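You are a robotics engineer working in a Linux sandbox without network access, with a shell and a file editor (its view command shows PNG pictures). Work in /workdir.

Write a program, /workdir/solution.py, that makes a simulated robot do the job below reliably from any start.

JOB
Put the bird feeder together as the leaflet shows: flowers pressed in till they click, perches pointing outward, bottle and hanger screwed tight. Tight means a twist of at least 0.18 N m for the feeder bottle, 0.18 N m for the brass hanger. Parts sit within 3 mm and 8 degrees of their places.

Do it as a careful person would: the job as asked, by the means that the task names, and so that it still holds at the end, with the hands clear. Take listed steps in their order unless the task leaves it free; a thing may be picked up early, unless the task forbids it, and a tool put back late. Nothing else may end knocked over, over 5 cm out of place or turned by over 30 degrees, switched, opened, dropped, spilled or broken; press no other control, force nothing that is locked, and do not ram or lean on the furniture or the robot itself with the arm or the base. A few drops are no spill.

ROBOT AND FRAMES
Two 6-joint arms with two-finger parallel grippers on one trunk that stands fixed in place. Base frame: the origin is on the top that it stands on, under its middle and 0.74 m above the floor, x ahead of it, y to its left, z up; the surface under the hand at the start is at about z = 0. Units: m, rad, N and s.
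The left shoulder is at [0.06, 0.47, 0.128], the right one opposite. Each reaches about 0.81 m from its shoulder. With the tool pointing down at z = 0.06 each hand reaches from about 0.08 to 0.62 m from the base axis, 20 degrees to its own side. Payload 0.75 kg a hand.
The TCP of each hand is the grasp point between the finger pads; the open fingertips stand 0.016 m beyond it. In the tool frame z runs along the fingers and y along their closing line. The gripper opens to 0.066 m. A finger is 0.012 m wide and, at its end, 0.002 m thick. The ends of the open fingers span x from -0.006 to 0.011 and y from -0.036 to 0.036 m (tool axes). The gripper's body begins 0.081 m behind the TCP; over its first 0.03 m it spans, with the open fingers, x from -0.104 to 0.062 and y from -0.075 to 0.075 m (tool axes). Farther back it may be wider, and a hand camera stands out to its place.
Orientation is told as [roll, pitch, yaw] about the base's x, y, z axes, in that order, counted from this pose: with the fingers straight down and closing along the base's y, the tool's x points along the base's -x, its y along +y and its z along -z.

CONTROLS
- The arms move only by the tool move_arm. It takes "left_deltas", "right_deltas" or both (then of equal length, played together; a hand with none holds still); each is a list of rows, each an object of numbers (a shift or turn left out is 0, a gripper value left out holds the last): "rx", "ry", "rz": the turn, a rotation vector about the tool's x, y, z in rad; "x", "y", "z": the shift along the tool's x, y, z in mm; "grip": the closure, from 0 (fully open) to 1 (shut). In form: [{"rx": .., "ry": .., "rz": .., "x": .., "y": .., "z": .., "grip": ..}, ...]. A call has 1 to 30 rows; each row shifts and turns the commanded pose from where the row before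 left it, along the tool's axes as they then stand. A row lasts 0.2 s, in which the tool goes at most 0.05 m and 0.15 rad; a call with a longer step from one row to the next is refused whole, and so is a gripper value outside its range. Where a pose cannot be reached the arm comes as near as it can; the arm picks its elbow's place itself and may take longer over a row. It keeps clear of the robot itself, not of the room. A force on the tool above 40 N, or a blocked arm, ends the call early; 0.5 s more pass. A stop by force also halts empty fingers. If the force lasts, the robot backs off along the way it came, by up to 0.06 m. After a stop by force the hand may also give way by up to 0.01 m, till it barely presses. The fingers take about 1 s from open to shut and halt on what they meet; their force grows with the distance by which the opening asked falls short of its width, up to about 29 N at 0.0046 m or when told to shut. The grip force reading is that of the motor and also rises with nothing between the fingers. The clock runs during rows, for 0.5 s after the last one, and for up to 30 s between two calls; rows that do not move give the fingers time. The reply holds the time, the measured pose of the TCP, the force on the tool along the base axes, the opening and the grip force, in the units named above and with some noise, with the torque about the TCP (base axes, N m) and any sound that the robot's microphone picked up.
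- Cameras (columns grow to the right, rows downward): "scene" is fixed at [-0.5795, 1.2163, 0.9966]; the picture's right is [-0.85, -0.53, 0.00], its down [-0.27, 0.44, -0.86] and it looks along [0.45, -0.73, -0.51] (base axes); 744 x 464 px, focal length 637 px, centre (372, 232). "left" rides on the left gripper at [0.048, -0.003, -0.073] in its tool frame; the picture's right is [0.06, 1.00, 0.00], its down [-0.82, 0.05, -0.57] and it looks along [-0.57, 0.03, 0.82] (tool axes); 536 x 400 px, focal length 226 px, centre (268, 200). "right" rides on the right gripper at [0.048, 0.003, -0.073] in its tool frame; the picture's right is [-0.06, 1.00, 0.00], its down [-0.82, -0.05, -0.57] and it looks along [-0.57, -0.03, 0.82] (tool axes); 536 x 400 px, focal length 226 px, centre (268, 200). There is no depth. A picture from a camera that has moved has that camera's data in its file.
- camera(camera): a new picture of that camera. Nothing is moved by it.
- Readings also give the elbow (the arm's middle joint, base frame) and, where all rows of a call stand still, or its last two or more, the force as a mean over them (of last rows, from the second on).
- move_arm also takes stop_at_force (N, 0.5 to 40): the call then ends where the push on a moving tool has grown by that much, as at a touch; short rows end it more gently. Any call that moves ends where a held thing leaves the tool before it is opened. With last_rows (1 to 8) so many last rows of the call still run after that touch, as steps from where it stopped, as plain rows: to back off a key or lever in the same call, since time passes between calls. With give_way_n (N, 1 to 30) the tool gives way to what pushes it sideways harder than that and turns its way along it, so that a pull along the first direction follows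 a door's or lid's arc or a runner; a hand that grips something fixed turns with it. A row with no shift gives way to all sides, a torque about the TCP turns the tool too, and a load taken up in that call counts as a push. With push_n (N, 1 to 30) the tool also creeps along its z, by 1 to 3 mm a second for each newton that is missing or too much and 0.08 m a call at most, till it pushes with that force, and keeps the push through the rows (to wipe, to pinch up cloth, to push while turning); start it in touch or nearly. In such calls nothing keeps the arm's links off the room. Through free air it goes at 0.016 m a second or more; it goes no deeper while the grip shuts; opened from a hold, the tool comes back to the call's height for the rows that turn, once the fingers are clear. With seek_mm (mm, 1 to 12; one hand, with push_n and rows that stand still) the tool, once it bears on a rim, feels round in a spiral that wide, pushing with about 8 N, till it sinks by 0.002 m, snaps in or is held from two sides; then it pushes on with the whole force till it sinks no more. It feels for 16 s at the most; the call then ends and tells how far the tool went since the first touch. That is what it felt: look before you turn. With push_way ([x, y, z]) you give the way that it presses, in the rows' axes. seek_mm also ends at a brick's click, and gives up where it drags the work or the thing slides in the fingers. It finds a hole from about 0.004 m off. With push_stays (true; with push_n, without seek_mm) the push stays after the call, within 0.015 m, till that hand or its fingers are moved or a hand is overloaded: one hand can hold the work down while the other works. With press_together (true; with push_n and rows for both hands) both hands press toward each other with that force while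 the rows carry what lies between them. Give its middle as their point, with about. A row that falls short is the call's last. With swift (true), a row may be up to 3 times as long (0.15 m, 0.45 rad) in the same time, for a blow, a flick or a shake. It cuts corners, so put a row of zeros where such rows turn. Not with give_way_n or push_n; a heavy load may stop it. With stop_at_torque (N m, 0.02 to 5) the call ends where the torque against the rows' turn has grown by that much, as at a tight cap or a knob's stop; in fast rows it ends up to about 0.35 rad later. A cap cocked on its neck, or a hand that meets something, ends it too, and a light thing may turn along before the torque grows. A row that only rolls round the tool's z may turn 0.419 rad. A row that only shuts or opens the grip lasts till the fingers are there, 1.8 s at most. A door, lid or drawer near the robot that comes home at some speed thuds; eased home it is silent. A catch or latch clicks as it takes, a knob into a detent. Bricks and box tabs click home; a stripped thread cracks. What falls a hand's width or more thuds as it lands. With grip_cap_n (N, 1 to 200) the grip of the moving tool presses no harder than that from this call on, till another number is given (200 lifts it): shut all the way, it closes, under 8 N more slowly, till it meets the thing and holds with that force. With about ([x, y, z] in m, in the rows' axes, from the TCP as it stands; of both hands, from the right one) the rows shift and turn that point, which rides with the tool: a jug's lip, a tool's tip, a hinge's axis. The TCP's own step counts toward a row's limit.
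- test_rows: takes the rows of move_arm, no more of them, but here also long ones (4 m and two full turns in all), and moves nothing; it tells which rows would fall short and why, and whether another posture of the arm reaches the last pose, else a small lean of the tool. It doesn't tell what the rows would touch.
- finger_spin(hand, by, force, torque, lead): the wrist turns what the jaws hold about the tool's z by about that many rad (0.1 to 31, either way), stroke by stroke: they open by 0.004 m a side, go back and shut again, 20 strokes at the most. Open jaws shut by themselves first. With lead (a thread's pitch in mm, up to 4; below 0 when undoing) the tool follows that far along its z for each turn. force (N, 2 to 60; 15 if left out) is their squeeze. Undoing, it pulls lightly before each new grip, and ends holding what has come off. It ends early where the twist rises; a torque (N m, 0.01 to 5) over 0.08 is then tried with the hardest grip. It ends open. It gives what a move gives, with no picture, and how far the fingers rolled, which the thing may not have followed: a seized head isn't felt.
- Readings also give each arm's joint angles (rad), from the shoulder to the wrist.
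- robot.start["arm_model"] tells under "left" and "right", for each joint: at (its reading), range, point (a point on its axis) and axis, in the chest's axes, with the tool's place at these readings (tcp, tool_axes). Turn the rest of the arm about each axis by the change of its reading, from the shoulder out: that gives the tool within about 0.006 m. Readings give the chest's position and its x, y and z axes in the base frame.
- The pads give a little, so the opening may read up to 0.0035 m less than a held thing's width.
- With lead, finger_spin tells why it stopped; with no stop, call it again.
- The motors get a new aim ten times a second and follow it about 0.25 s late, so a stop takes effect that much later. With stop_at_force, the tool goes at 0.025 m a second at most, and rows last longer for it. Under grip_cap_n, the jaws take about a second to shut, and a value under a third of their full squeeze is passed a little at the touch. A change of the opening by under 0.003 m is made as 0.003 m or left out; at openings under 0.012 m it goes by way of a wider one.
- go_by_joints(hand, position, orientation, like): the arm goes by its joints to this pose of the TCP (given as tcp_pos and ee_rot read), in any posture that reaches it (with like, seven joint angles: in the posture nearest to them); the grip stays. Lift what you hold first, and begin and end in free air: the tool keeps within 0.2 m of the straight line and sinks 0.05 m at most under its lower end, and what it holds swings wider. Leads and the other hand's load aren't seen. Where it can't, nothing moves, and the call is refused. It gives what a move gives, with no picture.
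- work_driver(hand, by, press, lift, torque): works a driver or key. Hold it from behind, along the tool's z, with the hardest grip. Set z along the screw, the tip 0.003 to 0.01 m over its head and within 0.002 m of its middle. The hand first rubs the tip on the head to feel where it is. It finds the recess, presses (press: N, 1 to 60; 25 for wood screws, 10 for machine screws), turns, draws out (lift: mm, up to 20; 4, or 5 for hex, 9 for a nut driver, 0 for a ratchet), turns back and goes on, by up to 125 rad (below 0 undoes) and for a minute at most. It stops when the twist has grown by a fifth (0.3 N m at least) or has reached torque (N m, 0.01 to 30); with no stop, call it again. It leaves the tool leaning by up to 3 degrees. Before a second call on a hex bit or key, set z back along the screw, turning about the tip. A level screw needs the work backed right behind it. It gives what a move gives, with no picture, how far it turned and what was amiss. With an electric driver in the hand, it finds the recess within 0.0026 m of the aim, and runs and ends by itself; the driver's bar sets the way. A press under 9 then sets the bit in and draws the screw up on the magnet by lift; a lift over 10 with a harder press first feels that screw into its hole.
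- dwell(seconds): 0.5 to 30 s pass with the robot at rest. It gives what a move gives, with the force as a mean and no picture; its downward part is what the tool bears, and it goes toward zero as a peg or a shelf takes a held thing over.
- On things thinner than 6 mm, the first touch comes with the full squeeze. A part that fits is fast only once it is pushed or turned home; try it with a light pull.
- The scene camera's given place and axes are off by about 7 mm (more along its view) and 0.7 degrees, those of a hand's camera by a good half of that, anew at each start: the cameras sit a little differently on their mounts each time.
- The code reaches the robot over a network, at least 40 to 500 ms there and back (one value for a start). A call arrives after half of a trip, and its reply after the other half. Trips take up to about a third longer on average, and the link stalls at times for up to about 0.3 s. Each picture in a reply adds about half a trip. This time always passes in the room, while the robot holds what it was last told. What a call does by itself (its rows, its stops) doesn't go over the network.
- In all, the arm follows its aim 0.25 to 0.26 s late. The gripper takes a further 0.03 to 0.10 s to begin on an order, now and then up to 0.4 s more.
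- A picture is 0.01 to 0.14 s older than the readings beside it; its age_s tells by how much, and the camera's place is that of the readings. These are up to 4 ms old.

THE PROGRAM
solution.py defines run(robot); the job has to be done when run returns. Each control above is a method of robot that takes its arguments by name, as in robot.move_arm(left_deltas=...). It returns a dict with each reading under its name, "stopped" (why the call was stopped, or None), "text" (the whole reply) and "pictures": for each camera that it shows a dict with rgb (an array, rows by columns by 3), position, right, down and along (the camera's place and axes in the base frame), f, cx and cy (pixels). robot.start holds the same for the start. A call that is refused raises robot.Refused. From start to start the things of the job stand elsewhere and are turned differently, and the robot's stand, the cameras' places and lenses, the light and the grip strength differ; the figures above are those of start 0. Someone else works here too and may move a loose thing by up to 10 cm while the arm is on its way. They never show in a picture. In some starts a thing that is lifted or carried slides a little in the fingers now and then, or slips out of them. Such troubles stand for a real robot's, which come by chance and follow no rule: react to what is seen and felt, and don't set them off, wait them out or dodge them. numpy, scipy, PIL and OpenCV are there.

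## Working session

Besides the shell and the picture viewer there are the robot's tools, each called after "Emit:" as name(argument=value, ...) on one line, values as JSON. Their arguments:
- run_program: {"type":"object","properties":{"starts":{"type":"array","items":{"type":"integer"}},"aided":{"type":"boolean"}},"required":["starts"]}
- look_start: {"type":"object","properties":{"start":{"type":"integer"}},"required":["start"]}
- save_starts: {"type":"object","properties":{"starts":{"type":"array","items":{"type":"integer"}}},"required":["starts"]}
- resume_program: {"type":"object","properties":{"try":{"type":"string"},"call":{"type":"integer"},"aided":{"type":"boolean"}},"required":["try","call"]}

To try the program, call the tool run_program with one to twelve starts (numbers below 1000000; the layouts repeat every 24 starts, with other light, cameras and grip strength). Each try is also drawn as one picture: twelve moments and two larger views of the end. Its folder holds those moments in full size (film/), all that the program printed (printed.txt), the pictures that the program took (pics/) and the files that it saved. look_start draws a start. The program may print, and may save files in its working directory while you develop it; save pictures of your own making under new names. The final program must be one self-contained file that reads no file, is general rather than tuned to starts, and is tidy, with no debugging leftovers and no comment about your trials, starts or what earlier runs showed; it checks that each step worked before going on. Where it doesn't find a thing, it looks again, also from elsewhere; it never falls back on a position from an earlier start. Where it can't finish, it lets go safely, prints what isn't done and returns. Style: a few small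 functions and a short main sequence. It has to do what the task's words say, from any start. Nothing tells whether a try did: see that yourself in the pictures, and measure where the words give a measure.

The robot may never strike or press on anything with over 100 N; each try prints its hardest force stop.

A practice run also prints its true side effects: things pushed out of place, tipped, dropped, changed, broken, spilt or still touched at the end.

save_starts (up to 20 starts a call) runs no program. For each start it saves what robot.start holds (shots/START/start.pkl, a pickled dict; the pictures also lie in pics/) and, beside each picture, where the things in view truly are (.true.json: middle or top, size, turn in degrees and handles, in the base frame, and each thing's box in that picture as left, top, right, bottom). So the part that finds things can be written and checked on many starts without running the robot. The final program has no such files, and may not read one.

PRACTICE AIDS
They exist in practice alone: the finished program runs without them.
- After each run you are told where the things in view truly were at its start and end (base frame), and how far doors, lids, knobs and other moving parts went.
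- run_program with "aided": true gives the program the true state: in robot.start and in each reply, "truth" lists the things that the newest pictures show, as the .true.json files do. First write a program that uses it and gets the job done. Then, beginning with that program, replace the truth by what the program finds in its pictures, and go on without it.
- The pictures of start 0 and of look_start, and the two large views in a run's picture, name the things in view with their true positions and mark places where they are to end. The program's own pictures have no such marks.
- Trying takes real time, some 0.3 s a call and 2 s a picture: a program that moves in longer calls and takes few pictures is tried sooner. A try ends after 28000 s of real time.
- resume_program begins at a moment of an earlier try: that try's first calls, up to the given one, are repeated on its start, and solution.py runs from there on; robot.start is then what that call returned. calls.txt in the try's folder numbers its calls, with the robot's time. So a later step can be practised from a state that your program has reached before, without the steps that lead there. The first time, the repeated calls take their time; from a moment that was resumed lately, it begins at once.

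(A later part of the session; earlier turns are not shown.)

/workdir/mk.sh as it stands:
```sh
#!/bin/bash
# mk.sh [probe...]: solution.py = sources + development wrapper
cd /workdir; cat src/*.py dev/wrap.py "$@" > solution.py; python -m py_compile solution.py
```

```bash
cd /workdir/dev && ls ../runs | paste -sd' '; timeout 300 python plantest.py 4 2>&1 | tail -30; cd .. && ./mk.sh; df -h /workdir | tail -1
```

```text
002_start1 004_start0 005_start20 005_start4 006_start15 006_start20 006_start4 006_start9 007_start2 007_start26 007_start30 007_start6 008_start0 008_start11 008_start12 008_start13 008_start15 008_start20 008_start22 008_start3 008_start4 008_start5 008_start8 008_start9 009_start1 010_start1 010_start10 011_start0 012_start0 013_start0 014_start0 015_start0 016_start2 016_start6 017_start6 018_start1 018_start2 018_start4 019_start2 020_start28 020_start31 020_start34 021_start0 022_start2 023_start38 023_start40 023_start41 024_start44 024_start52 024_start65 025_start33 025_start46 025_start68 026_start42 026_start43 026_start45 026_start47 026_start55 026_start76
== 4 [ 0.311 -0.005  0.022] [ 0.23 -0.01  0.  ] []
  dish [311.  -5.] t0 right tilt 15 -> 15 8 [230. -10.   0.] t0 cpu 0.2
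  flower [485. 156.] t1 left tilt 15 -> 15 2 [255.  33.  26.] t0 cpu 0.2
  flower [469. 245.] t0 left tilt 15 -> 15 2 [255.  33.  26.] t0 cpu 0.2
  flower [440. 192.] t180 left tilt 45 -> 50 None [439. 179.  13.] t85 cpu 3.3
  flower [445. 190.] t0 left tilt 15 -> 15 2 [255.  33.  26.] t0 cpu 0.2
  flower [539. 377.] t180 left tilt 45 -> 50 None [496. 381.  13.] t85 cpu 3.2
  flower [490. 370.] t0 left tilt 15 -> 15 2 [255.  33.  26.] t0 cpu 0.2
  perch [ 444. -410.] t26 right tilt 26 -> 0 1 [300. -50.  11.] t0 cpu 0.1
  perch [ 341. -332.] t90 right tilt 48 -> 51 None [ 323. -375.    1.] t26 cpu 2.2
  perch [ 340. -365.] t26 right tilt 26 -> 0 1 [300. -50.  11.] t0 cpu 0.1
  perch [ 273. -146.] t90 right tilt 20 -> 20 None [ 342. -133.    8.] t90 cpu 2.3
  perch [ 355. -140.] t90 right tilt 45 -> 45 1 [300. -50.  11.] t0 cpu 0.1
  perch [ 140. -280.] t90 right tilt 20 -> 20 None [ 128. -312.    8.] t90 cpu 2.2
  perch [ 115. -305.] t90 right tilt 45 -> 45 1 [300. -50.  11.] t0 cpu 2.2
  seal [192. 244.] t1 left tilt 1 -> 0 0 [230. -10.  25.] t0 cpu 0.1
  bottle [261. 458.] t91 left tilt 34 -> 60 None [265. 460.   0.] t0 cpu 2.3
  bottle [265. 460.] t0 left tilt 0 -> 0 0 [230. -10.  39.] t0 cpu 0.1
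  moat [ 88. 276.] t1 left tilt 14 -> 15 0 [230. -10. 159.] t0 cpu 0.1
  hanger [ 202. -447.] t108 right tilt 17 -> 17 None [ 209. -421.   17.] t108 cpu 3.0
  hanger [ 220. -440.] t108 right tilt 43 -> 37 None [ 310. -369.    6.] t28 cpu 3.1
  hanger [ 310. -380.] t0 right tilt 0 -> 0 2 [230. -10. 184.] t0 cpu 0.1
/dev/vda        252G  4.6G   77G   6% /
```

Emit:
run_program(starts=[96,97,98,99,100,101,102,103,104,105,106,107], aided=false)

```text
start 96: the program ran to its end; ended at 1490 s after 755 calls; force stops 0; side effects: none; picture: runs/027_start96/film.png
truly, at the start (base frame, m): feeder dish middle [0.391, -0.032, 0.022], turned 87.0 degrees; black perch middle [0.173, -0.101, 0.008], turned -60.0 degrees; black perch middle [0.284, -0.468, 0.008], turned -101.0 degrees; black perch middle [0.074, -0.261, 0.008], turned 134.0 degrees; black perch middle [0.497, -0.359, 0.008], turned -51.0 degrees; white seal middle [0.378, 0.235, 0.005], turned -176.0 degrees; green ant moat middle [0.401, 0.117, 0.011], turned 24.0 degrees; yellow flower middle [0.218, 0.056, 0.013], turned 154.0 degrees; yellow flower middle [0.251, -0.002, 0.013], turned 140.0 degrees; yellow flower middle [0.324, 0.301, 0.013], turned 66.0 degrees; yellow flower middle [0.263, 0.15, 0.013], turned -31.0 degrees; feeder bottle middle [0.41, 0.36, 0.029], turned 89.0 degrees; brass hanger middle [0.494, -0.239, 0.009], turned -93.0 degrees; perch holder middle [0.33, -0.235, 0.009], turned -90.0 degrees; flower holder middle [0.207, 0.198, 0.008], turned -68.0 degrees; leaflet middle [0.698, 0.086, 0.133], turned -77.0 degrees
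truly, at the end (base frame, m): feeder dish middle [0.229, -0.007, 0.022], turned -140.0 degrees; black perch middle [0.157, -0.069, 0.025], turned -140.0 degrees; black perch middle [0.302, 0.055, 0.025], turned 41.0 degrees; black perch middle [0.168, 0.066, 0.025], turned 130.0 degrees; black perch middle [0.291, -0.079, 0.025], turned -50.0 degrees; white seal middle [0.229, -0.007, 0.028], turned 29.0 degrees; green ant moat middle [0.23, -0.007, 0.169], turned -117.0 degrees; yellow flower middle [0.197, 0.031, 0.039], turned 148.0 degrees; yellow flower middle [0.267, 0.025, 0.04], turned -44.0 degrees; yellow flower middle [0.262, -0.045, 0.039], turned 153.0 degrees; yellow flower middle [0.191, -0.039, 0.039], turned 148.0 degrees; feeder bottle middle [0.229, -0.007, 0.111], turned -154.0 degrees; brass hanger middle [0.229, -0.007, 0.203], turned -152.0 degrees; perch holder middle [0.33, -0.235, 0.009], turned -90.0 degrees; flower holder middle [0.207, 0.198, 0.008], turned -68.0 degrees
Setback: the dish is not where it was
The feeder is put together.
calls 755 pics 138 t 1490.0 cpu 145 MB 309

start 97: the program ran to its end; ended at 1386 s after 761 calls; force stops 1, the hardest at 40 N; side effects: none; picture: runs/027_start97/film.png
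truly, at the start (base frame, m): feeder dish middle [0.365, 0.001, 0.022], turned -76.0 degrees; black perch middle [0.392, -0.51, 0.008], turned -162.0 degrees; black perch middle [0.393, -0.36, 0.008], turned -83.0 degrees; black perch middle [0.477, -0.228, 0.008], turned -57.0 degrees; black perch middle [0.497, -0.317, 0.008], turned -106.0 degrees; white seal middle [0.384, 0.366, 0.005], turned 18.0 degrees; green ant moat middle [0.178, 0.328, 0.011], turned 19.0 degrees; yellow flower middle [0.195, 0.043, 0.013], turned -156.0 degrees; yellow flower middle [0.183, 0.1, 0.013], turned -51.0 degrees; yellow flower middle [0.149, -0.024, 0.013], turned 24.0 degrees; yellow flower middle [0.357, 0.156, 0.013], turned -129.0 degrees; feeder bottle middle [0.472, 0.249, 0.029], turned 142.0 degrees; brass hanger middle [0.22, -0.4, 0.009], turned -49.0 degrees; flower holder middle [0.28, 0.21, 0.008], turned -90.0 degrees; perch holder middle [0.33, -0.235, 0.009], turned -90.0 degrees; leaflet middle [0.715, 0.035, 0.133], turned -89.0 degrees
truly, at the end (base frame, m): feeder dish middle [0.245, -0.033, 0.022], turned -167.0 degrees; black perch middle [0.223, 0.06, 0.025], turned 103.0 degrees; black perch middle [0.338, -0.011, 0.025], turned 13.0 degrees; black perch middle [0.153, -0.055, 0.025], turned -166.0 degrees; black perch middle [0.268, -0.125, 0.025], turned -77.0 degrees; white seal middle [0.245, -0.032, 0.028], turned -52.0 degrees; green ant moat middle [0.245, -0.033, 0.169], turned 154.0 degrees; yellow flower middle [0.197, -0.045, 0.039], turned -37.0 degrees; yellow flower middle [0.234, 0.016, 0.039], turned -30.0 degrees; yellow flower middle [0.257, -0.082, 0.039], turned -10.0 degrees; yellow flower middle [0.294, -0.021, 0.039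], turned -9.0 degrees; feeder bottle middle [0.245, -0.033, 0.111], turned 97.0 degrees; brass hanger middle [0.245, -0.033, 0.203], turned 21.0 degrees; perch holder middle [0.33, -0.235, 0.009], turned -90.0 degrees; flower holder middle [0.28, 0.21, 0.008], turned -90.0 degrees
Setback: the thread of the hanger does not take
The feeder is put together.
calls 761 pics 126 t 1386.2 cpu 123 MB 300

start 98: the program ran to its end; ended at 1608 s after 843 calls; force stops 2, the hardest at 40 N; side effects: none; picture: runs/027_start98/film.png
truly, at the start (base frame, m): feeder dish middle [0.221, 0.004, 0.022], turned 85.0 degrees; black perch middle [0.298, -0.396, 0.008], turned -59.0 degrees; black perch middle [0.117, -0.167, 0.008], turned 13.0 degrees; black perch middle [0.526, -0.152, 0.008], turned -142.0 degrees; black perch middle [0.501, 0.021, 0.008], turned 111.0 degrees; white seal middle [0.091, 0.259, 0.005], turned -61.0 degrees; green ant moat middle [0.488, 0.373, 0.011], turned 59.0 degrees; yellow flower middle [0.375, -0.005, 0.013], turned -73.0 degrees; yellow flower middle [0.429, 0.234, 0.013], turned 138.0 degrees; yellow flower middle [0.239, 0.403, 0.013], turned 44.0 degrees; yellow flower middle [0.372, 0.044, 0.013], turned -95.0 degrees; feeder bottle middle [0.488, 0.13, 0.029], turned -12.0 degrees; brass hanger middle [0.205, -0.334, 0.009], turned -3.0 degrees; perch holder middle [0.33, -0.235, 0.009], turned -90.0 degrees; flower holder middle [0.28, 0.21, 0.008], turned -90.0 degrees; leaflet middle [0.718, 0.037, 0.133], turned -86.0 degrees
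truly, at the end (base frame, m): feeder dish middle [0.228, -0.017, 0.022], turned -59.0 degrees; black perch middle [0.278, -0.098, 0.025], turned -57.0 degrees; black perch middle [0.178, 0.064, 0.025], turned 121.0 degrees; black perch middle [0.147, -0.067, 0.025], turned -149.0 degrees; black perch middle [0.309, 0.033, 0.025], turned 31.0 degrees; white seal middle [0.228, -0.017, 0.028], turned 179.0 degrees; green ant moat middle [0.228, -0.018, 0.169], turned 135.0 degrees; yellow flower middle [0.271, 0.009, 0.039], turned 176.0 degrees; yellow flower middle [0.202, 0.025, 0.039], turned -160.0 degrees; yellow flower middle [0.185, -0.043, 0.039], turned 73.0 degrees; feeder bottle middle [0.228, -0.017, 0.111], turned 173.0 degrees; brass hanger middle [0.228, -0.017, 0.203], turned -170.0 degrees; perch holder middle [0.33, -0.235, 0.009], turned -90.0 degrees; flower holder middle [0.28, 0.21, 0.008], turned -90.0 degrees
Setback: the dish is not where it was
Setback: the dish is not where it was
Setback: the dish is not where it was
The feeder is put together.
calls 843 pics 143 t 1608.2 cpu 146 MB 316

start 99: the program ran to its end; ended at 1289 s after 710 calls; force stops 0; side effects: none; picture: runs/027_start99/film.png
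truly, at the start (base frame, m): feeder dish middle [0.159, -0.135, 0.022], turned 12.0 degrees; black perch middle [0.53, -0.232, 0.008], turned 113.0 degrees; black perch middle [0.452, -0.559, 0.008], turned -111.0 degrees; black perch middle [0.183, -0.372, 0.008], turned 131.0 degrees; black perch middle [0.382, -0.026, 0.008], turned -35.0 degrees; white seal middle [0.547, 0.047, 0.005], turned 96.0 degrees; green ant moat middle [0.391, 0.285, 0.011], turned -11.0 degrees; yellow flower middle [0.314, -0.093, 0.013], turned 11.0 degrees; yellow flower middle [0.502, 0.292, 0.013], turned 77.0 degrees; yellow flower middle [0.443, 0.073, 0.013], turned 126.0 degrees; yellow flower middle [0.225, 0.198, 0.013], turned 164.0 degrees; feeder bottle middle [0.257, 0.319, 0.029], turned 105.0 degrees; brass hanger middle [0.134, -0.291, 0.009], turned -163.0 degrees; perch holder middle [0.33, -0.335, 0.009], turned -90.0 degrees
truly, at the end (base frame, m): feeder dish middle [0.231, -0.063, 0.022], turned 9.0 degrees; black perch middle [0.246, -0.157, 0.025], turned -81.0 degrees; black perch middle [0.137, -0.079, 0.025], turned -171.0 degrees; black perch middle [0.215, 0.03, 0.025], turned 100.0 degrees; black perch middle [0.325, -0.048, 0.025], turned 9.0 degrees; white seal middle [0.231, -0.063, 0.028], turned 59.0 degrees; green ant moat middle [0.231, -0.064, 0.169], turned 151.0 degrees; yellow flower middle [0.239, -0.113, 0.039], turned -13.0 degrees; yellow flower middle [0.223, -0.014, 0.039], turned 147.0 degrees; yellow flower middle [0.28, -0.055, 0.039], turned 72.0 degrees; yellow flower middle [0.181, -0.071, 0.039], turned -83.0 degrees; feeder bottle middle [0.231, -0.063, 0.111], turned 92.0 degrees; brass hanger middle [0.231, -0.063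, 0.203], turned 16.0 degrees; perch holder middle [0.33, -0.335, 0.009], turned -90.0 degrees
Setback: the perch was not gripped as meant
Setback: the seal is not where it was
The feeder is put together.
calls 710 pics 124 t 1288.9 cpu 132 MB 280

start 100: the program ran to its end; ended at 1342 s after 721 calls; force stops 0; side effects: none; picture: runs/027_start100/film.png
truly, at the start (base frame, m): feeder dish middle [0.308, -0.006, 0.022], turned -20.0 degrees; black perch middle [0.442, -0.406, 0.008], turned 131.0 degrees; black perch middle [0.486, -0.184, 0.008], turned -87.0 degrees; black perch middle [0.14, -0.278, 0.023], turned 37.0 degrees; black perch middle [0.343, -0.337, 0.015], turned -179.0 degrees; white seal middle [0.191, 0.234, 0.005], turned -76.0 degrees; green ant moat middle [0.079, 0.281, 0.011], turned -44.0 degrees; yellow flower middle [0.435, 0.194, 0.013], turned 156.0 degrees; yellow flower middle [0.474, 0.148, 0.013], turned 33.0 degrees; yellow flower middle [0.468, 0.239, 0.013], turned 49.0 degrees; yellow flower middle [0.527, 0.361, 0.013], turned -152.0 degrees; feeder bottle middle [0.259, 0.447, 0.029], turned 41.0 degrees; brass hanger middle [0.203, -0.434, 0.009], turned 11.0 degrees; perch holder middle [0.247, -0.254, 0.009], turned -66.0 degrees; flower holder middle [0.359, 0.264, 0.008], turned -114.0 degrees; leaflet middle [0.712, 0.075, 0.133], turned -98.0 degrees
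truly, at the end (base frame, m): feeder dish middle [0.219, -0.017, 0.022], turned 133.0 degrees; black perch middle [0.288, 0.048, 0.025], turned 43.0 degrees; black perch middle [0.154, 0.052, 0.025], turned 138.0 degrees; black perch middle [0.283, -0.087, 0.025], turned -47.0 degrees; black perch middle [0.149, -0.082, 0.025], turned -137.0 degrees; white seal middle [0.218, -0.016, 0.028], turned 177.0 degrees; green ant moat middle [0.219, -0.017, 0.169], turned 118.0 degrees; yellow flower middle [0.185, 0.02, 0.039], turned -15.0 degrees; yellow flower middle [0.182, -0.05, 0.039], turned -21.0 degrees; yellow flower middle [0.252, -0.054, 0.039], turned 136.0 degrees; yellow flower middle [0.255, 0.017, 0.039], turned 144.0 degrees; feeder bottle middle [0.219, -0.017, 0.111], turned 21.0 degrees; brass hanger middle [0.219, -0.017, 0.203], turned 23.0 degrees; flower holder middle [0.359, 0.264, 0.008], turned -114.0 degrees; perch holder middle [0.247, -0.254, 0.009], turned -66.0 degrees
Setback: there is no way to move the perch
The feeder is put together.
calls 721 pics 142 t 1342.3 cpu 142 MB 305

start 101: the program ran to its end; ended at 1429 s after 732 calls; force stops 0; side effects: none; picture: runs/027_start101/film.png
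truly, at the start (base frame, m): feeder dish middle [0.452, 0.1, 0.022], turned 158.0 degrees; black perch middle [0.545, -0.245, 0.008], turned -61.0 degrees; black perch middle [0.193, -0.156, 0.015], turned 52.0 degrees; black perch middle [0.456, -0.081, 0.008], turned 166.0 degrees; black perch middle [0.19, -0.318, 0.008], turned -138.0 degrees; white seal middle [0.411, 0.33, 0.005], turned -112.0 degrees; green ant moat middle [0.223, 0.52, 0.011], turned 120.0 degrees; yellow flower middle [0.523, 0.282, 0.013], turned -33.0 degrees; yellow flower middle [0.106, 0.214, 0.013], turned 51.0 degrees; yellow flower middle [0.269, 0.131, 0.013], turned -159.0 degrees; yellow flower middle [0.181, 0.351, 0.013], turned 87.0 degrees; feeder bottle middle [0.466, 0.489, 0.029], turned -35.0 degrees; brass hanger middle [0.322, -0.386, 0.009], turned 11.0 degrees; perch holder middle [0.306, -0.142, 0.009], turned -95.0 degrees; flower holder middle [0.28, 0.31, 0.008], turned -90.0 degrees
truly, at the end (base frame, m): feeder dish middle [0.229, 0.057, 0.022], turned -145.0 degrees; black perch middle [0.151, 0.002, 0.025], turned -144.0 degrees; black perch middle [0.174, 0.134, 0.025], turned 127.0 degrees; black perch middle [0.284, -0.02, 0.025], turned -55.0 degrees; black perch middle [0.306, 0.113, 0.025], turned 38.0 degrees; white seal middle [0.229, 0.057, 0.028], turned 96.0 degrees; green ant moat middle [0.229, 0.057, 0.169], turned -113.0 degrees; yellow flower middle [0.2, 0.098, 0.039], turned 33.0 degrees; yellow flower middle [0.188, 0.028, 0.039], turned 55.0 degrees; yellow flower middle [0.258, 0.016, 0.039], turned 133.0 degrees; yellow flower middle [0.27, 0.086, 0.039], turned 46.0 degrees; feeder bottle middle [0.229, 0.057, 0.111], turned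 135.0 degrees; brass hanger middle [0.229, 0.057, 0.203], turned -111.0 degrees; flower holder middle [0.28, 0.31, 0.008], turned -90.0 degrees; perch holder middle [0.306, -0.142, 0.009], turned -95.0 degrees
Setback: there is no way to move the perch
Setback: there is no way to move the perch
Setback: there is no way to move the perch
Setback: there is no way to move the perch
The feeder is put together.
calls 732 pics 142 t 1428.5 cpu 163 MB 312

start 102: the program ran to its end; ended at 1245 s after 704 calls; force stops 0; side effects: none; picture: runs/027_start102/film.png
truly, at the start (base frame, m): feeder dish middle [0.21, 0.002, 0.022], turned 61.0 degrees; black perch middle [0.218, -0.268, 0.008], turned -170.0 degrees; black perch middle [0.393, -0.032, 0.008], turned -39.0 degrees; black perch middle [0.472, -0.46, 0.008], turned -90.0 degrees; black perch middle [0.475, -0.161, 0.008], turned 96.0 degrees; white seal middle [0.345, 0.392, 0.005], turned -45.0 degrees; green ant moat middle [0.253, 0.417, 0.011], turned 105.0 degrees; yellow flower middle [0.478, 0.082, 0.013], turned 135.0 degrees; yellow flower middle [0.366, 0.096, 0.013], turned -73.0 degrees; yellow flower middle [0.4, 0.204, 0.013], turned 8.0 degrees; yellow flower middle [0.194, 0.323, 0.013], turned -178.0 degrees; feeder bottle middle [0.547, 0.366, 0.029], turned -151.0 degrees; brass hanger middle [0.141, -0.188, 0.009], turned 105.0 degrees; flower holder middle [0.287, 0.232, 0.008], turned -91.0 degrees; perch holder middle [0.333, -0.248, 0.009], turned -85.0 degrees; leaflet middle [0.685, -0.013, 0.133], turned -84.0 degrees
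truly, at the end (base frame, m): feeder dish middle [0.221, -0.017, 0.022], turned -18.0 degrees; black perch middle [0.191, -0.108, 0.025], turned -108.0 degrees; black perch middle [0.25, 0.073, 0.025], turned 72.0 degrees; black perch middle [0.131, 0.011, 0.025], turned 166.0 degrees; black perch middle [0.311, -0.047, 0.025], turned -17.0 degrees; white seal middle [0.221, -0.018, 0.028], turned -58.0 degrees; green ant moat middle [0.221, -0.017, 0.169], turned -169.0 degrees; yellow flower middle [0.205, -0.065, 0.039], turned 88.0 degrees; yellow flower middle [0.268, -0.033, 0.039], turned 75.0 degrees; yellow flower middle [0.236, 0.03, 0.039], turned -111.0 degrees; yellow flower middle [0.173, -0.002, 0.039], turned -67.0 degrees; feeder bottle middle [0.221, -0.017, 0.111], turned -136.0 degrees; brass hanger middle [0.221, -0.017, 0.203], turned -147.0 degrees; perch holder middle [0.333, -0.248, 0.009], turned -85.0 degrees; flower holder middle [0.287, 0.232, 0.008], turned -91.0 degrees
The feeder is put together.
calls 704 pics 123 t 1244.6 cpu 125 MB 283

start 103: the program ran to its end; ended at 1504 s after 765 calls; force stops 1, the hardest at 40 N; side effects: none; picture: runs/027_start103/film.png
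truly, at the start (base frame, m): feeder dish middle [0.38, -0.055, 0.022], turned 102.0 degrees; black perch middle [0.17, -0.071, 0.008], turned 74.0 degrees; black perch middle [0.163, 0.013, 0.008], turned 102.0 degrees; black perch middle [0.161, -0.344, 0.008], turned -46.0 degrees; black perch middle [0.38, -0.45, 0.008], turned -117.0 degrees; green ant moat middle [0.334, 0.338, 0.011], turned 68.0 degrees; yellow flower middle [0.167, 0.151, 0.013], turned -170.0 degrees; yellow flower middle [0.217, 0.38, 0.013], turned -47.0 degrees; yellow flower middle [0.216, 0.286, 0.013], turned 26.0 degrees; yellow flower middle [0.376, 0.254, 0.013], turned 23.0 degrees; feeder bottle middle [0.414, 0.152, 0.029], turned 142.0 degrees; brass hanger middle [0.511, -0.253, 0.009], turned 153.0 degrees; perch holder middle [0.33, -0.285, 0.009], turned -90.0 degrees; flower holder middle [0.28, 0.16, 0.008], turned -90.0 degrees; leaflet middle [0.649, 0.021, 0.133], turned -79.0 degrees
truly, at the end (base frame, m): feeder dish middle [0.229, -0.025, 0.022], turned -63.0 degrees; black perch middle [0.273, -0.11, 0.025], turned -63.0 degrees; black perch middle [0.144, -0.069, 0.025], turned -153.0 degrees; black perch middle [0.313, 0.019, 0.025], turned 29.0 degrees; black perch middle [0.184, 0.059, 0.025], turned 117.0 degrees; white seal middle [0.229, -0.025, 0.028], turned -41.0 degrees; green ant moat middle [0.229, -0.026, 0.169], turned 171.0 degrees; yellow flower middle [0.273, -0.002, 0.039], turned 49.0 degrees; yellow flower middle [0.206, 0.019, 0.039], turned -96.0 degrees; yellow flower middle [0.184, -0.048, 0.039], turned 148.0 degrees; yellow flower middle [0.252, -0.07, 0.039], turned 83.0 degrees; feeder bottle middle [0.229, -0.025, 0.111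], turned -57.0 degrees; brass hanger middle [0.493, -0.26, 0.01], turned -179.0 degrees; perch holder middle [0.33, -0.285, 0.009], turned -90.0 degrees; flower holder middle [0.28, 0.16, 0.008], turned -90.0 degrees
Stopped, as no hanger is to be found: 1 x hanger not fitted.
calls 765 pics 171 t 1504.2 cpu 131 MB 343

start 104: the program ran to its end; ended at 1411 s after 710 calls; force stops 0; side effects: none; picture: runs/027_start104/film.png
truly, at the start (base frame, m): feeder dish middle [0.193, -0.07, 0.022], turned 84.0 degrees; black perch middle [0.064, -0.303, 0.008], turned 108.0 degrees; black perch middle [0.17, -0.311, 0.023], turned -42.0 degrees; black perch middle [0.374, -0.441, 0.008], turned 33.0 degrees; black perch middle [0.361, -0.074, 0.008], turned 78.0 degrees; white seal middle [0.384, -0.002, 0.005], turned 32.0 degrees; green ant moat middle [0.437, 0.274, 0.011], turned -155.0 degrees; yellow flower middle [0.155, 0.275, 0.013], turned -78.0 degrees; yellow flower middle [0.371, 0.172, 0.013], turned -177.0 degrees; yellow flower middle [0.053, 0.085, 0.013], turned -93.0 degrees; yellow flower middle [0.368, 0.113, 0.013], turned -107.0 degrees; feeder bottle middle [0.041, 0.279, 0.029], turned 85.0 degrees; brass hanger middle [0.538, -0.197, 0.009], turned -128.0 degrees; flower holder middle [0.23, 0.16, 0.008], turned -90.0 degrees; perch holder middle [0.274, -0.282, 0.009], turned -90.0 degrees; leaflet middle [0.624, 0.074, 0.133], turned -88.0 degrees
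truly, at the end (base frame, m): feeder dish middle [0.226, -0.027, 0.022], turned 66.0 degrees; black perch middle [0.265, 0.06, 0.025], turned 67.0 degrees; black perch middle [0.188, -0.114, 0.025], turned -114.0 degrees; black perch middle [0.313, -0.065, 0.025], turned -24.0 degrees; black perch middle [0.139, 0.011, 0.025], turned 158.0 degrees; white seal middle [0.227, -0.027, 0.028], turned -68.0 degrees; green ant moat middle [0.227, -0.028, 0.169], turned -15.0 degrees; yellow flower middle [0.246, 0.019, 0.039], turned -99.0 degrees; yellow flower middle [0.272, -0.047, 0.039], turned -79.0 degrees; yellow flower middle [0.181, -0.007, 0.039], turned -6.0 degrees; yellow flower middle [0.206, -0.073, 0.039], turned 51.0 degrees; feeder bottle middle [0.226, -0.027, 0.111], turned -70.0 degrees; brass hanger middle [0.226, -0.027, 0.203], turned -157.0 degrees; perch holder middle [0.274, -0.282, 0.009], turned -90.0 degrees; flower holder middle [0.23, 0.16, 0.008], turned -90.0 degrees
Setback: the flower could not be lined up
The feeder is put together.
calls 710 pics 124 t 1411.2 cpu 128 MB 287

start 105: the program ran to its end; ended at 1237 s after 692 calls; force stops 0; side effects: none; picture: runs/027_start105/film.png
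truly, at the start (base frame, m): feeder dish middle [0.445, 0.11, 0.022], turned -179.0 degrees; black perch middle [0.396, -0.087, 0.017], turned -165.0 degrees; black perch middle [0.163, -0.031, 0.008], turned -24.0 degrees; black perch middle [0.547, -0.169, 0.008], turned 179.0 degrees; black perch middle [0.278, -0.29, 0.008], turned 25.0 degrees; white seal middle [0.571, 0.338, 0.005], turned 70.0 degrees; green ant moat middle [0.286, 0.375, 0.011], turned -14.0 degrees; yellow flower middle [0.504, 0.305, 0.013], turned -57.0 degrees; yellow flower middle [0.164, 0.047, 0.013], turned 37.0 degrees; yellow flower middle [0.413, 0.252, 0.013], turned 157.0 degrees; yellow flower middle [0.266, 0.023, 0.013], turned -179.0 degrees; feeder bottle middle [0.065, 0.246, 0.029], turned 62.0 degrees; brass hanger middle [0.191, -0.206, 0.009], turned 10.0 degrees; perch holder middle [0.316, -0.11, 0.009], turned -96.0 degrees; flower holder middle [0.28, 0.26, 0.008], turned -90.0 degrees; leaflet middle [0.737, 0.02, 0.133], turned -91.0 degrees
truly, at the end (base frame, m): feeder dish middle [0.309, 0.088, 0.022], turned -73.0 degrees; black perch middle [0.399, 0.117, 0.025], turned 18.0 degrees; black perch middle [0.218, 0.059, 0.025], turned -162.0 degrees; black perch middle [0.28, 0.179, 0.025], turned 108.0 degrees; black perch middle [0.338, -0.002, 0.025], turned -72.0 degrees; green ant moat middle [0.31, 0.088, 0.169], turned 109.0 degrees; yellow flower middle [0.324, 0.041, 0.04], turned 33.0 degrees; yellow flower middle [0.294, 0.136, 0.039], turned 44.0 degrees; yellow flower middle [0.356, 0.103, 0.039], turned 115.0 degrees; yellow flower middle [0.261, 0.073, 0.039], turned 138.0 degrees; feeder bottle middle [0.309, 0.088, 0.111], turned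 35.0 degrees; brass hanger middle [0.309, 0.088, 0.203], turned 73.0 degrees; flower holder middle [0.28, 0.26, 0.008], turned -90.0 degrees
The feeder is put together.
calls 692 pics 127 t 1237.2 cpu 134 MB 298

start 106: the program ran to its end; ended at 1286 s after 676 calls; force stops 0; side effects: none; picture: runs/027_start106/film.png
truly, at the start (base frame, m): feeder dish middle [0.317, -0.055, 0.022], turned -80.0 degrees; black perch middle [0.13, -0.268, 0.008], turned -98.0 degrees; black perch middle [0.495, -0.17, 0.008], turned 37.0 degrees; black perch middle [0.493, -0.28, 0.008], turned -10.0 degrees; black perch middle [0.489, -0.35, 0.008], turned -176.0 degrees; white seal middle [0.486, 0.065, 0.005], turned -138.0 degrees; green ant moat middle [0.318, 0.406, 0.011], turned -52.0 degrees; yellow flower middle [0.081, 0.212, 0.013], turned 35.0 degrees; yellow flower middle [0.103, 0.074, 0.013], turned -39.0 degrees; yellow flower middle [0.336, 0.311, 0.013], turned 106.0 degrees; yellow flower middle [0.385, 0.274, 0.013], turned 105.0 degrees; feeder bottle middle [0.489, 0.362, 0.029], turned -3.0 degrees; brass hanger middle [0.266, -0.426, 0.009], turned 9.0 degrees; flower holder middle [0.28, 0.16, 0.008], turned -90.0 degrees; perch holder middle [0.33, -0.285, 0.009], turned -90.0 degrees; leaflet middle [0.687, -0.1, 0.133], turned -98.0 degrees
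truly, at the end (base frame, m): feeder dish middle [0.213, -0.015, 0.022], turned -85.0 degrees; black perch middle [0.118, -0.022, 0.025], turned -176.0 degrees; black perch middle [0.206, 0.08, 0.025], turned 94.0 degrees; black perch middle [0.22, -0.109, 0.025], turned -86.0 degrees; black perch middle [0.308, -0.008, 0.025], turned 4.0 degrees; green ant moat middle [0.213, -0.015, 0.169], turned 28.0 degrees; yellow flower middle [0.163, -0.019, 0.039], turned 169.0 degrees; yellow flower middle [0.217, -0.064, 0.039], turned 57.0 degrees; yellow flower middle [0.263, -0.011, 0.039], turned 94.0 degrees; feeder bottle middle [0.213, -0.015, 0.111], turned 67.0 degrees; brass hanger middle [0.213, -0.015, 0.203], turned 21.0 degrees; perch holder middle [0.33, -0.285, 0.009], turned -90.0 degrees; flower holder middle [0.28, 0.16, 0.008], turned -90.0 degrees
The feeder is put together.
calls 676 pics 120 t 1286.0 cpu 128 MB 281

start 107: the program ran to its end; ended at 1231 s after 664 calls; force stops 0; side effects: none; picture: runs/027_start107/film.png
truly, at the start (base frame, m): feeder dish middle [0.405, 0.062, 0.022], turned -5.0 degrees; black perch middle [0.162, -0.284, 0.008], turned -91.0 degrees; black perch middle [0.17, -0.375, 0.008], turned -154.0 degrees; black perch middle [0.462, -0.147, 0.008], turned -103.0 degrees; black perch middle [0.314, -0.278, 0.008], turned 0.0 degrees; white seal middle [0.407, 0.574, 0.005], turned 107.0 degrees; green ant moat middle [0.201, 0.52, 0.011], turned 178.0 degrees; yellow flower middle [0.405, 0.48, 0.013], turned -173.0 degrees; yellow flower middle [0.278, 0.408, 0.013], turned 138.0 degrees; yellow flower middle [0.484, 0.334, 0.013], turned -77.0 degrees; yellow flower middle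 [0.119, 0.336, 0.013], turned 75.0 degrees; feeder bottle middle [0.488, 0.25, 0.029], turned 173.0 degrees; brass hanger middle [0.157, -0.201, 0.009], turned -45.0 degrees; perch holder middle [0.33, -0.135, 0.009], turned -90.0 degrees; flower holder middle [0.28, 0.31, 0.008], turned -90.0 degrees
truly, at the end (base frame, m): feeder dish middle [0.203, 0.054, 0.022], turned 107.0 degrees; black perch middle [0.174, 0.144, 0.025], turned 109.0 degrees; black perch middle [0.293, 0.082, 0.025], turned 19.0 degrees; black perch middle [0.232, -0.037, 0.025], turned -72.0 degrees; black perch middle [0.112, 0.024, 0.028], turned -163.0 degrees; white seal middle [0.203, 0.054, 0.028], turned 50.0 degrees; green ant moat middle [0.203, 0.054, 0.169], turned -120.0 degrees; yellow flower middle [0.251, 0.068, 0.039], turned 114.0 degrees; yellow flower middle [0.188, 0.101, 0.039], turned 65.0 degrees; yellow flower middle [0.218, 0.006, 0.039], turned 165.0 degrees; yellow flower middle [0.155, 0.039, 0.039], turned 48.0 degrees; feeder bottle middle [0.203, 0.054, 0.111], turned 91.0 degrees; brass hanger middle [0.203, 0.054, 0.203], turned -110.0 degrees; flower holder middle [0.28, 0.31, 0.008], turned -90.0 degrees; perch holder middle [0.33, -0.135, 0.009], turned -90.0 degrees
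The feeder is put together.
calls 664 pics 116 t 1230.8 cpu 123 MB 284
```

```bash
cd /workdir && cp -r src src_v6 && sed -n '/CHECKPOINT hanger0/,$p' runs/027_start103/out.txt | cut -c1-260 | head -30; echo; sed -n '/CHECKPOINT perch0/,/CHECKPOINT seal/p' runs/027_start107/out.txt | cut -c1-200; grep "in place perch" runs/027_start107/out.txt | tail -12
```

```text
#631 CHECKPOINT hanger0 631
#635 plan hanger [ 508.35 -254.12    8.37] 109 right tilts 19 18 None [ 490.   -282.13   16.98]
#637 STOP move_arm stopped in row 8 (right hand): the force on the tool passed its limit at 40 N (the readings are from after the stop); the commanded pose is now the measured one
#646 pick hanger right miss [-0.55  0.13  0.1 ] q 0.69 open 0.0249 25.9
#646 close 0 0
#649 held hanger [-0.35  0.27 -0.36] [-0.01  0.03  0.86] q 0.67 100 100 open 0.0249
#651 put [-0.71 -2.2   0.88] [-5.5, -2.5, -2.2]
#763 TROUBLE no hanger is to be found

#200 CHECKPOINT perch0 200
#205 plan perch [ 459.35 -148.52    7.38] 26 right tilts 26 0 2 [240.69 -19.75  11.37]
#212 pick perch right miss [0.83 0.5  0.35] q 0.75 open 0.015 24.0
#212 close 0 0
#215 held perch [ 0.12 -0.5   0.29] [ 0.   -0.17 -0.37] q 0.65 53 56 open 0.015
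#215 dish [-0.28 -0.54 -0.21] [0.06 0.16 0.2 ] 0.69 164
#216 lined [ 0.08 -0.44 -0.61]
#224 lower [-0.52 -0.37  0.7 ] [0.4, 2.6, 5.8] 0
#226 held perch [ 0.17 -0.12  0.04] [ 0.02 -0.17  0.03] q 0.45 38 39 open 0.015
#226 over [-0.3   0.1   0.77] [-0.17 -0.41  0.18]
#229 in place perch [-0.33  0.29 -0.6 ] [-0.    0.36  0.45] 0.62 73 colour 0.79 dish 0.68
#229 CHECKPOINT perch1 229
#234 plan perch [ 311.04 -278.66    7.35] 25 right tilts 10 15 1 [131.28  10.63  11.6 ]
#240 pick perch right miss [-1.2  -0.17 -1.1 ] q 0.73 open 0.015 24.2
#240 close 0 0
#244 held perch [ 0.08 -0.5   0.46] [ 0.17 -1.21 -0.07] q 0.56 37 43 open 0.015
#244 dish [-0.42 -0.17  0.05] [-0.17  0.04  0.  ] 0.56 74
#248 lined [-0.57  0.3  -0.2 ]
#257 lower [ 0.43 -0.8  -0.47] [0.1, 3.4, 7.9] 0
#259 held perch [-0.03 -0.01 -0.01] [-0.   -0.   -0.05] q 0.56 43 44 open 0.015
#259 over [ 0.41  1.35 -0.22] [-0.11 -0.07  2.07]
#262 in place perch [-0.38 -0.29  0.07] [-0.24  0.14 -0.31] 0.67 75 colour 0.63 dish 0.61
#262 CHECKPOINT perch2 262
#267 plan perch [ 165.39 -374.02    7.89] 25 right tilts 20 19 None [  83.03 -119.8     1.49]
#274 pick perch right miss [-0.96 -0.36 -1.68] q 0.7 open 0.015 24.0
#274 close 0 0
#278 held perch [-0.19 -0.5  -0.08] [ 0.01  0.08 -0.27] q 0.79 112 115 open 0.015
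#280 put [ 0.44  1.73 -0.3 ] [-1.1, 2.7, 2.9]
#287 plan perch [  99.66 -109.17    8.13] 26 left tilts 26 0 1 [270.98  91.06  11.05]
#295 pick perch left miss [-1.18  0.51  0.2 ] q 0.72 open 0.015 23.9
#295 close 0 0
#298 held perch [ 0.09  0.06 -0.17] [-0.01 -0.19 -0.04] q 0.68 62 64 open 0.015
#298 dish [-0.19  0.12  0.26] [-0.   -0.25 -0.44] 0.68 159
#302 lined [ 0.21 -0.52 -0.3 ]
#311 lower [ 0.67 -0.97 -0.04] [3.0, -2.8, 5.5] 0
#313 held perch [0.08 0.07 0.  ] [-0.   -0.11  0.13] q 0.64 60 60 open 0.015
#313 over [-0.18 -0.2   0.04] [ 0.13 -0.17  0.57]
#316 in place perch [-0.41 -0.06 -0.34] [-0.08  0.28  0.51] 0.68 82 colour 0.76 dish 0.65
#316 CHECKPOINT perch3 316
#321 plan perch [ 158.64 -281.81    6.21] 25 right tilts 20 19 None [  83.03 -119.8     1.49]
#329 pick perch right miss [-1.35 -0.45 -1.06] q 0.73 open 0.015 24.4
#329 close 0 0
#332 held perch [-0.17 -0.5  -0.96] [ 0.07 -0.02 -1.29] q 0.82 116 118 open 0.015
#334 put [1.38 1.29 0.13] [0.3, 0.2, 0.3]
#342 plan perch [ 101.21 -108.67    8.1 ] 27 left tilts 42 15 0 [163.09 121.65  11.55]
#354 pick perch left miss [ 0.86  1.28 -0.13] q 0.67 open 0.015 24.0
#354 close 0 0
#357 held perch [-0.99  0.07 -0.23] [ 0.01  0.25 -0.57] q 0.86 168 168 open 0.0149
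#357 dish [-0.16  0.09  0.3 ] [ 0.   -0.11  0.22] 0.7 134
#361 lined [0.36 0.11 0.57]
#371 lower [-0.91 -0.1   0.51] [-1.3, 2.2, 5.6] 0
#373 held perch [-0.    0.04 -0.48] [ 0.03 -0.3  -0.01] q 0.84 166 168 open 0.0149
#373 over [-0.73 -0.65  1.4 ] [-0.15  0.2   0.52]
#376 in place perch [-1.01 -0.64  0.84] [0.05 2.03 0.12] 0.76 129 colour 0.86 dish 0.67
#379 in place perch [ 0.01 -0.4  -0.4 ] [-0.02  0.5  -0.21] 0.63 52 colour 0.78 dish 0.76
#379 in place perch [0.46 0.   2.39] [-2.26 -0.19  4.45] 0.38 44 colour 0.47 dish 0.76
#379 in place perch [-0.24 -0.22 -0.52] [-0.03  0.08  0.17] 0.54 26 colour 0.57 dish 0.76
#379 in place perch [ 0.03 -0.37  1.08] [0.14 0.03 0.32] 0.38 15 colour 0.39 dish 0.76
#381 in place perch [ 0.03 -0.4  -0.68] [0.44 0.1  0.16] 0.82 86 colour 0.81 dish 0.79
#381 CHECKPOINT seal0 381
#379 in place perch [0.46 0.   2.39] [-2.26 -0.19  4.45] 0.38 44 colour 0.47 dish 0.76
#379 in place perch [-0.24 -0.22 -0.52] [-0.03  0.08  0.17] 0.54 26 colour 0.57 dish 0.76
#379 in place perch [ 0.03 -0.37  1.08] [0.14 0.03 0.32] 0.38 15 colour 0.39 dish 0.76
#381 in place perch [ 0.03 -0.4  -0.68] [0.44 0.1  0.16] 0.82 86 colour 0.81 dish 0.79
#512 in place perch [-0.02  0.22 -0.11] [-0.06  0.44  0.18] 0.57 41 colour 0.82 dish 0.55
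#512 in place perch [0.93 0.83 1.94] [-0.89  0.24  3.07] 0.52 31 colour 0.54 dish 0.55
#512 in place perch [-0.22  0.21 -0.68] [-0.43  0.24  1.16] 0.68 46 colour 0.68 dish 0.55
#512 in place perch [-0.02  0.18 -0.31] [-0.09  0.27  1.51] 0.57 32 colour 0.58 dish 0.55
#661 in place perch [-0.02  0.26 -0.02] [0.08 0.37 0.38] 0.56 40 colour 0.79 dish 0.84
#661 in place perch [0.81 1.2  1.4 ] [-1.38  0.31  1.2 ] 0.55 33 colour 0.55 dish 0.84
#661 in place perch [-0.09  0.23 -0.69] [-0.6   0.54  1.09] 0.62 43 colour 0.63 dish 0.84
#661 in place perch [-0.03  0.09 -0.33] [-0.03  0.21  1.57] 0.59 34 colour 0.64 dish 0.84
```

```bash
cd /workdir && for s in 96 97 98 104; do echo "=== $s"; grep -B9 -A3 "SETBACK\|STOP" runs/027_start$s/out.txt | sed 's/brace.*//' | cut -c1-230; done
```

```text
=== 96
#122 close 0 0
#126 held dish [-0.27  0.13  0.36] [ 0.01 -0.13  0.08] q 0.71 360 359 open 0.0313
#128 put [1.32 0.75 0.47] [-2.6, -9.1, -2.3]
#130 site [230. -10.   0.] []
#134 CHECKPOINT flower0 134
#137 plan flower [325.69 128.68  12.31] 0 left tilts 15 15 2 [272.6   14.38  26.88]
#144 pick flower left miss [ 0.07 -0.14  0.41] q 0.64 open 0.0265 32.5
#144 close 0 0
#148 held flower [-0.07 -0.16  0.46] [-0.01 -0.   -0.  ] q 0.61 46 46 open 0.0265
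#148 SETBACK the dish is not where it was
#151 held flower [-0.    0.01  0.15] [-0.01  0.03 -0.1 ] q 0.63 47 47 open 0.0265
#153 put [ 0.28 -0.25 -0.62] [7.7, -9.0, 2.4]
#182 site [230. -10.   0.] []
=== 97
#124 close 0 0
#127 held flower [ 1.28 -0.46 -0.16] [-0.19  4.25  0.24] q 0.62 47 54 open 0.0262
#127 dish [ 1.8  -0.34  0.88] [ 0.06 -0.04  0.23] 0.84 255
#129 lined [ 0.67 -0.18 -1.23]
#133 lower [ 1.36 -0.19  8.43] [4.1, -11.3, 17.3] 0
#136 lower [ 4.49 -0.7   7.99] [0.0, 3.4, 11.8] 0.004
#139 lower [ 8.09 -3.06  3.97] [-3.5, 5.0, 9.8] 0.006
#140 bear 16 [ 8.22 -3.25  2.94] [-0.6, -0.4, 20.9]
#141 bear 24 [ 8.81 -3.64  2.07] [3.3, -9.6, 30.7]
#142 STOP move_arm stopped in row 4 (left hand): the force on the tool passed its limit at 40 N (the readings are from after the stop); the commanded pose is now the measured one
#142 bear 30 [ 9.66 -3.5   0.38] [-0.9, 7.0, -1.7]
#146 held flower [ 0.33 -0.04 -2.93] [ 0.28 23.2  -0.39] q 0.61 31 52 open 0.0262
#146 dish [ 3.45 -0.69 -0.15] [-0.04 -0.02  1.42] 0.84 249
--
#617 close 0 0
#621 held hanger [ 1.01  0.48 -1.62] [ 3.75  2.38 -1.71] q 0.6 105 125 open 0.0248
#623 put [-0.73  1.31 -2.02] [0.3, 0.5, -1.4]
#629 plan hanger [ 256.18 -395.99   22.44] 1 right tilts 1 0 0 [247.5  -27.32 184.62]
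#637 pick hanger right miss [-0.23 -1.44 -0.92] q 0.49 open 0.0248 33.1
#637 close 0 0
#640 held hanger [-2.51 -0.8  -1.53] [ -2.23 -10.63  -0.06] q 0.32 25 31 open 0.0235
#640 dish [-1.06 -0.19 -0.48] [ 0.03 -0.01 -0.01] 0.78 332
#646 lined [-0.56  0.31 -0.19]
#646 SETBACK the thread of the hanger does not take
#649 held hanger [ 3.66  0.88 -0.55] [-1.47 10.29  0.41] q 0.43 22 46 open 0.0235
#651 put [ 0.73 -1.66  1.72] [-8.4, -5.5, 11.9]
#667 plan hanger [ 259.81 -393.63   22.07] 1 right tilts 1 0 1 [247.64 -27.6  184.31]
=== 98
#169 plan flower [370.91  42.52  12.95] 0 left tilts 15 15 0 [206.12 -55.81  26.54]
#178 pick flower left miss [-0.15  0.3  -0.17] q 0.62 open 0.0266 26.6
#178 close 0 0
#181 held flower [ 0.42 -0.44 -0.7 ] [ 0.   -0.    0.06] q 0.57 52 55 open 0.0266
#181 dish [-0.13 -0.48  0.04] [ 0.13 -0.36  0.  ] 0.76 247
#184 lined [-0.24  0.48 -1.5 ]
#187 lower [-0.59  0.5   7.38] [0.8, -0.7, 10.0] 0
#190 lower [-2.9  -0.21  5.  ] [0.6, -0.4, 13.5] 0.004
#191 bear 16 [-0.89 -0.    2.81] [1.5, -5.9, 16.7]
#192 STOP move_arm stopped in row 5 (left hand): the force on the tool passed its limit at 40 N (the readings are from after the stop); the commanded pose is now the measured one
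#192 bear 24 [0.59 0.46 0.16] [-3.1, 7.4, -1.8]
#192 bear 30 [0.59 0.46 0.16] [-3.1, 7.4, -1.8]
#196 held flower [ 0.88 -0.04 -0.76] [ 0.83 11.8   0.12] q 0.62 43 57 open 0.0263
#196 SETBACK the dish is not where it was
#197    TEXT move_arm heard: snap
#198 held flower [-0.1  -0.16  0.44] [ 1.07  4.06 -0.26] q 0.59 46 54 open 0.0263
#200 put [-5.43 -0.03 26.34] [-5.5, 5.9, 19.8]
--
#214 pick dish left miss [-0.33  0.06 -0.16] q 0.48 open 0.0314 27.0
#214 close 18 5
#217 held dish [ 0.29 -0.38  0.48] [ 0.16 -0.58 -0.  ] q 0.36 156 159 open 0.0314
#219 put [-0.65 -1.59  0.05] [-0.6, 1.0, 1.5]
#221 site [230. -10.   0.] []
#234 plan flower [272.23 -33.91  38.36] 0 right tilts 15 15 0 [272.33 -33.49  27.02]
#242 pick flower right miss [-0.95 -0.53 -1.86] q 0.56 open 0.0266 27.2
#242 close 17 17
#246 held flower [-0.53 -0.15  0.16] [ 0.36 24.75 -0.16] q 0.6 42 57 open 0.0263
#246 SETBACK the dish is not where it was
#247    TEXT move_arm heard: pop
#249 held flower [-0.08  0.05  0.12] [ 0.01  0.   -0.15] q 0.59 56 56 open 0.0263
#251 put [ 0.95 -1.    0.36] [1.4, 3.9, 0.4]
--
#318 put [-0.   -0.63  0.53] [-11.2, 6.8, 0.3]
#324 plan flower [384.57  70.32  12.44] 1 left tilts 14 15 0 [272.48 -37.09  26.9 ]
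#331 pick flower left miss [ 0.57 -0.2  -0.77] q 0.59 open 0.0263 27.2
#331 close 0 0
#334 held flower [ 0.54 -0.47 -1.24] [ 0.    0.01 -0.29] q 0.58 53 54 open 0.0263
#334 dish [-0.54 -0.06  0.15] [-0.04  0.1  -0.18] 0.66 200
#335 lined [ 0.23  0.16 -0.8 ]
#343 lower [ 0.35 -0.29  4.95] [-2.2, 6.9, 13.6] 0
#344 bear 16 [ 2.61 -0.51  2.38] [5.1, -17.1, 16.6]
#345 STOP move_arm stopped in row 5 (left hand): the force on the tool passed its limit at 40 N (the readings are from after the stop); the commanded pose is now the measured one
#345 bear 24 [ 4.24 -0.28  0.55] [-3.0, 9.5, -3.7]
#345 bear 30 [ 4.24 -0.28  0.55] [-3.0, 9.5, -3.7]
#349 held flower [ 1.07 -0.01 -1.27] [-0.03 16.17 -0.47] q 0.62 36 55 open 0.0263
#349 SETBACK the dish is not where it was
#351 held flower [-0.07  0.02  0.19] [-0.    0.04 -0.67] q 0.64 58 58 open 0.0263
#353 put [-0.11 -0.56  1.37] [1.9, -3.3, 4.0]
#359 site [230. -10.   0.] []
=== 104
#183 held flower [ 0.12 -0.13  0.61] [ 0.    0.01 -0.19] q 0.64 49 50 open 0.0265
#183 dish [-0.21 -0.37  0.31] [-0.18 -0.15 -0.05] 0.67 319
#187 lined [ 0.24  0.48 -0.55]
#193 lower [ 0.57 -0.07  5.49] [-1.1, 5.5, 9.9] 0
#194 bear 16 [3.42 0.07 2.8 ] [1.7, -7.6, 16.8]
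#195 bear 24 [ 7.02 -0.16  0.5 ] [5.8, -15.0, 25.3]
#196 bear 30 [ 22.76   3.6  -19.7 ] [0.7, 2.3, 14.5]
#200 held flower [-0.25 -1.67 -2.96] [ 0.01 -0.01 -0.07] q 0.27 21 16 open 0.0267
#200 dish [ 0.37  0.27 -0.11] [-0.01  0.07 -0.36] 0.69 332
#200 SETBACK the flower could not be lined up
#202 held flower [-0.22 -1.54 -2.82] [ 0.01 -0.   -0.1 ] q 0.25 20 16 open 0.0267
#204 put [-0.51 -1.6  -0.35] [-0.2, 0.1, -0.8]
#211 plan flower [42.52 59.47  9.58] 57 left tilts 42 15 0 [170.19 -18.28  27.09]
```

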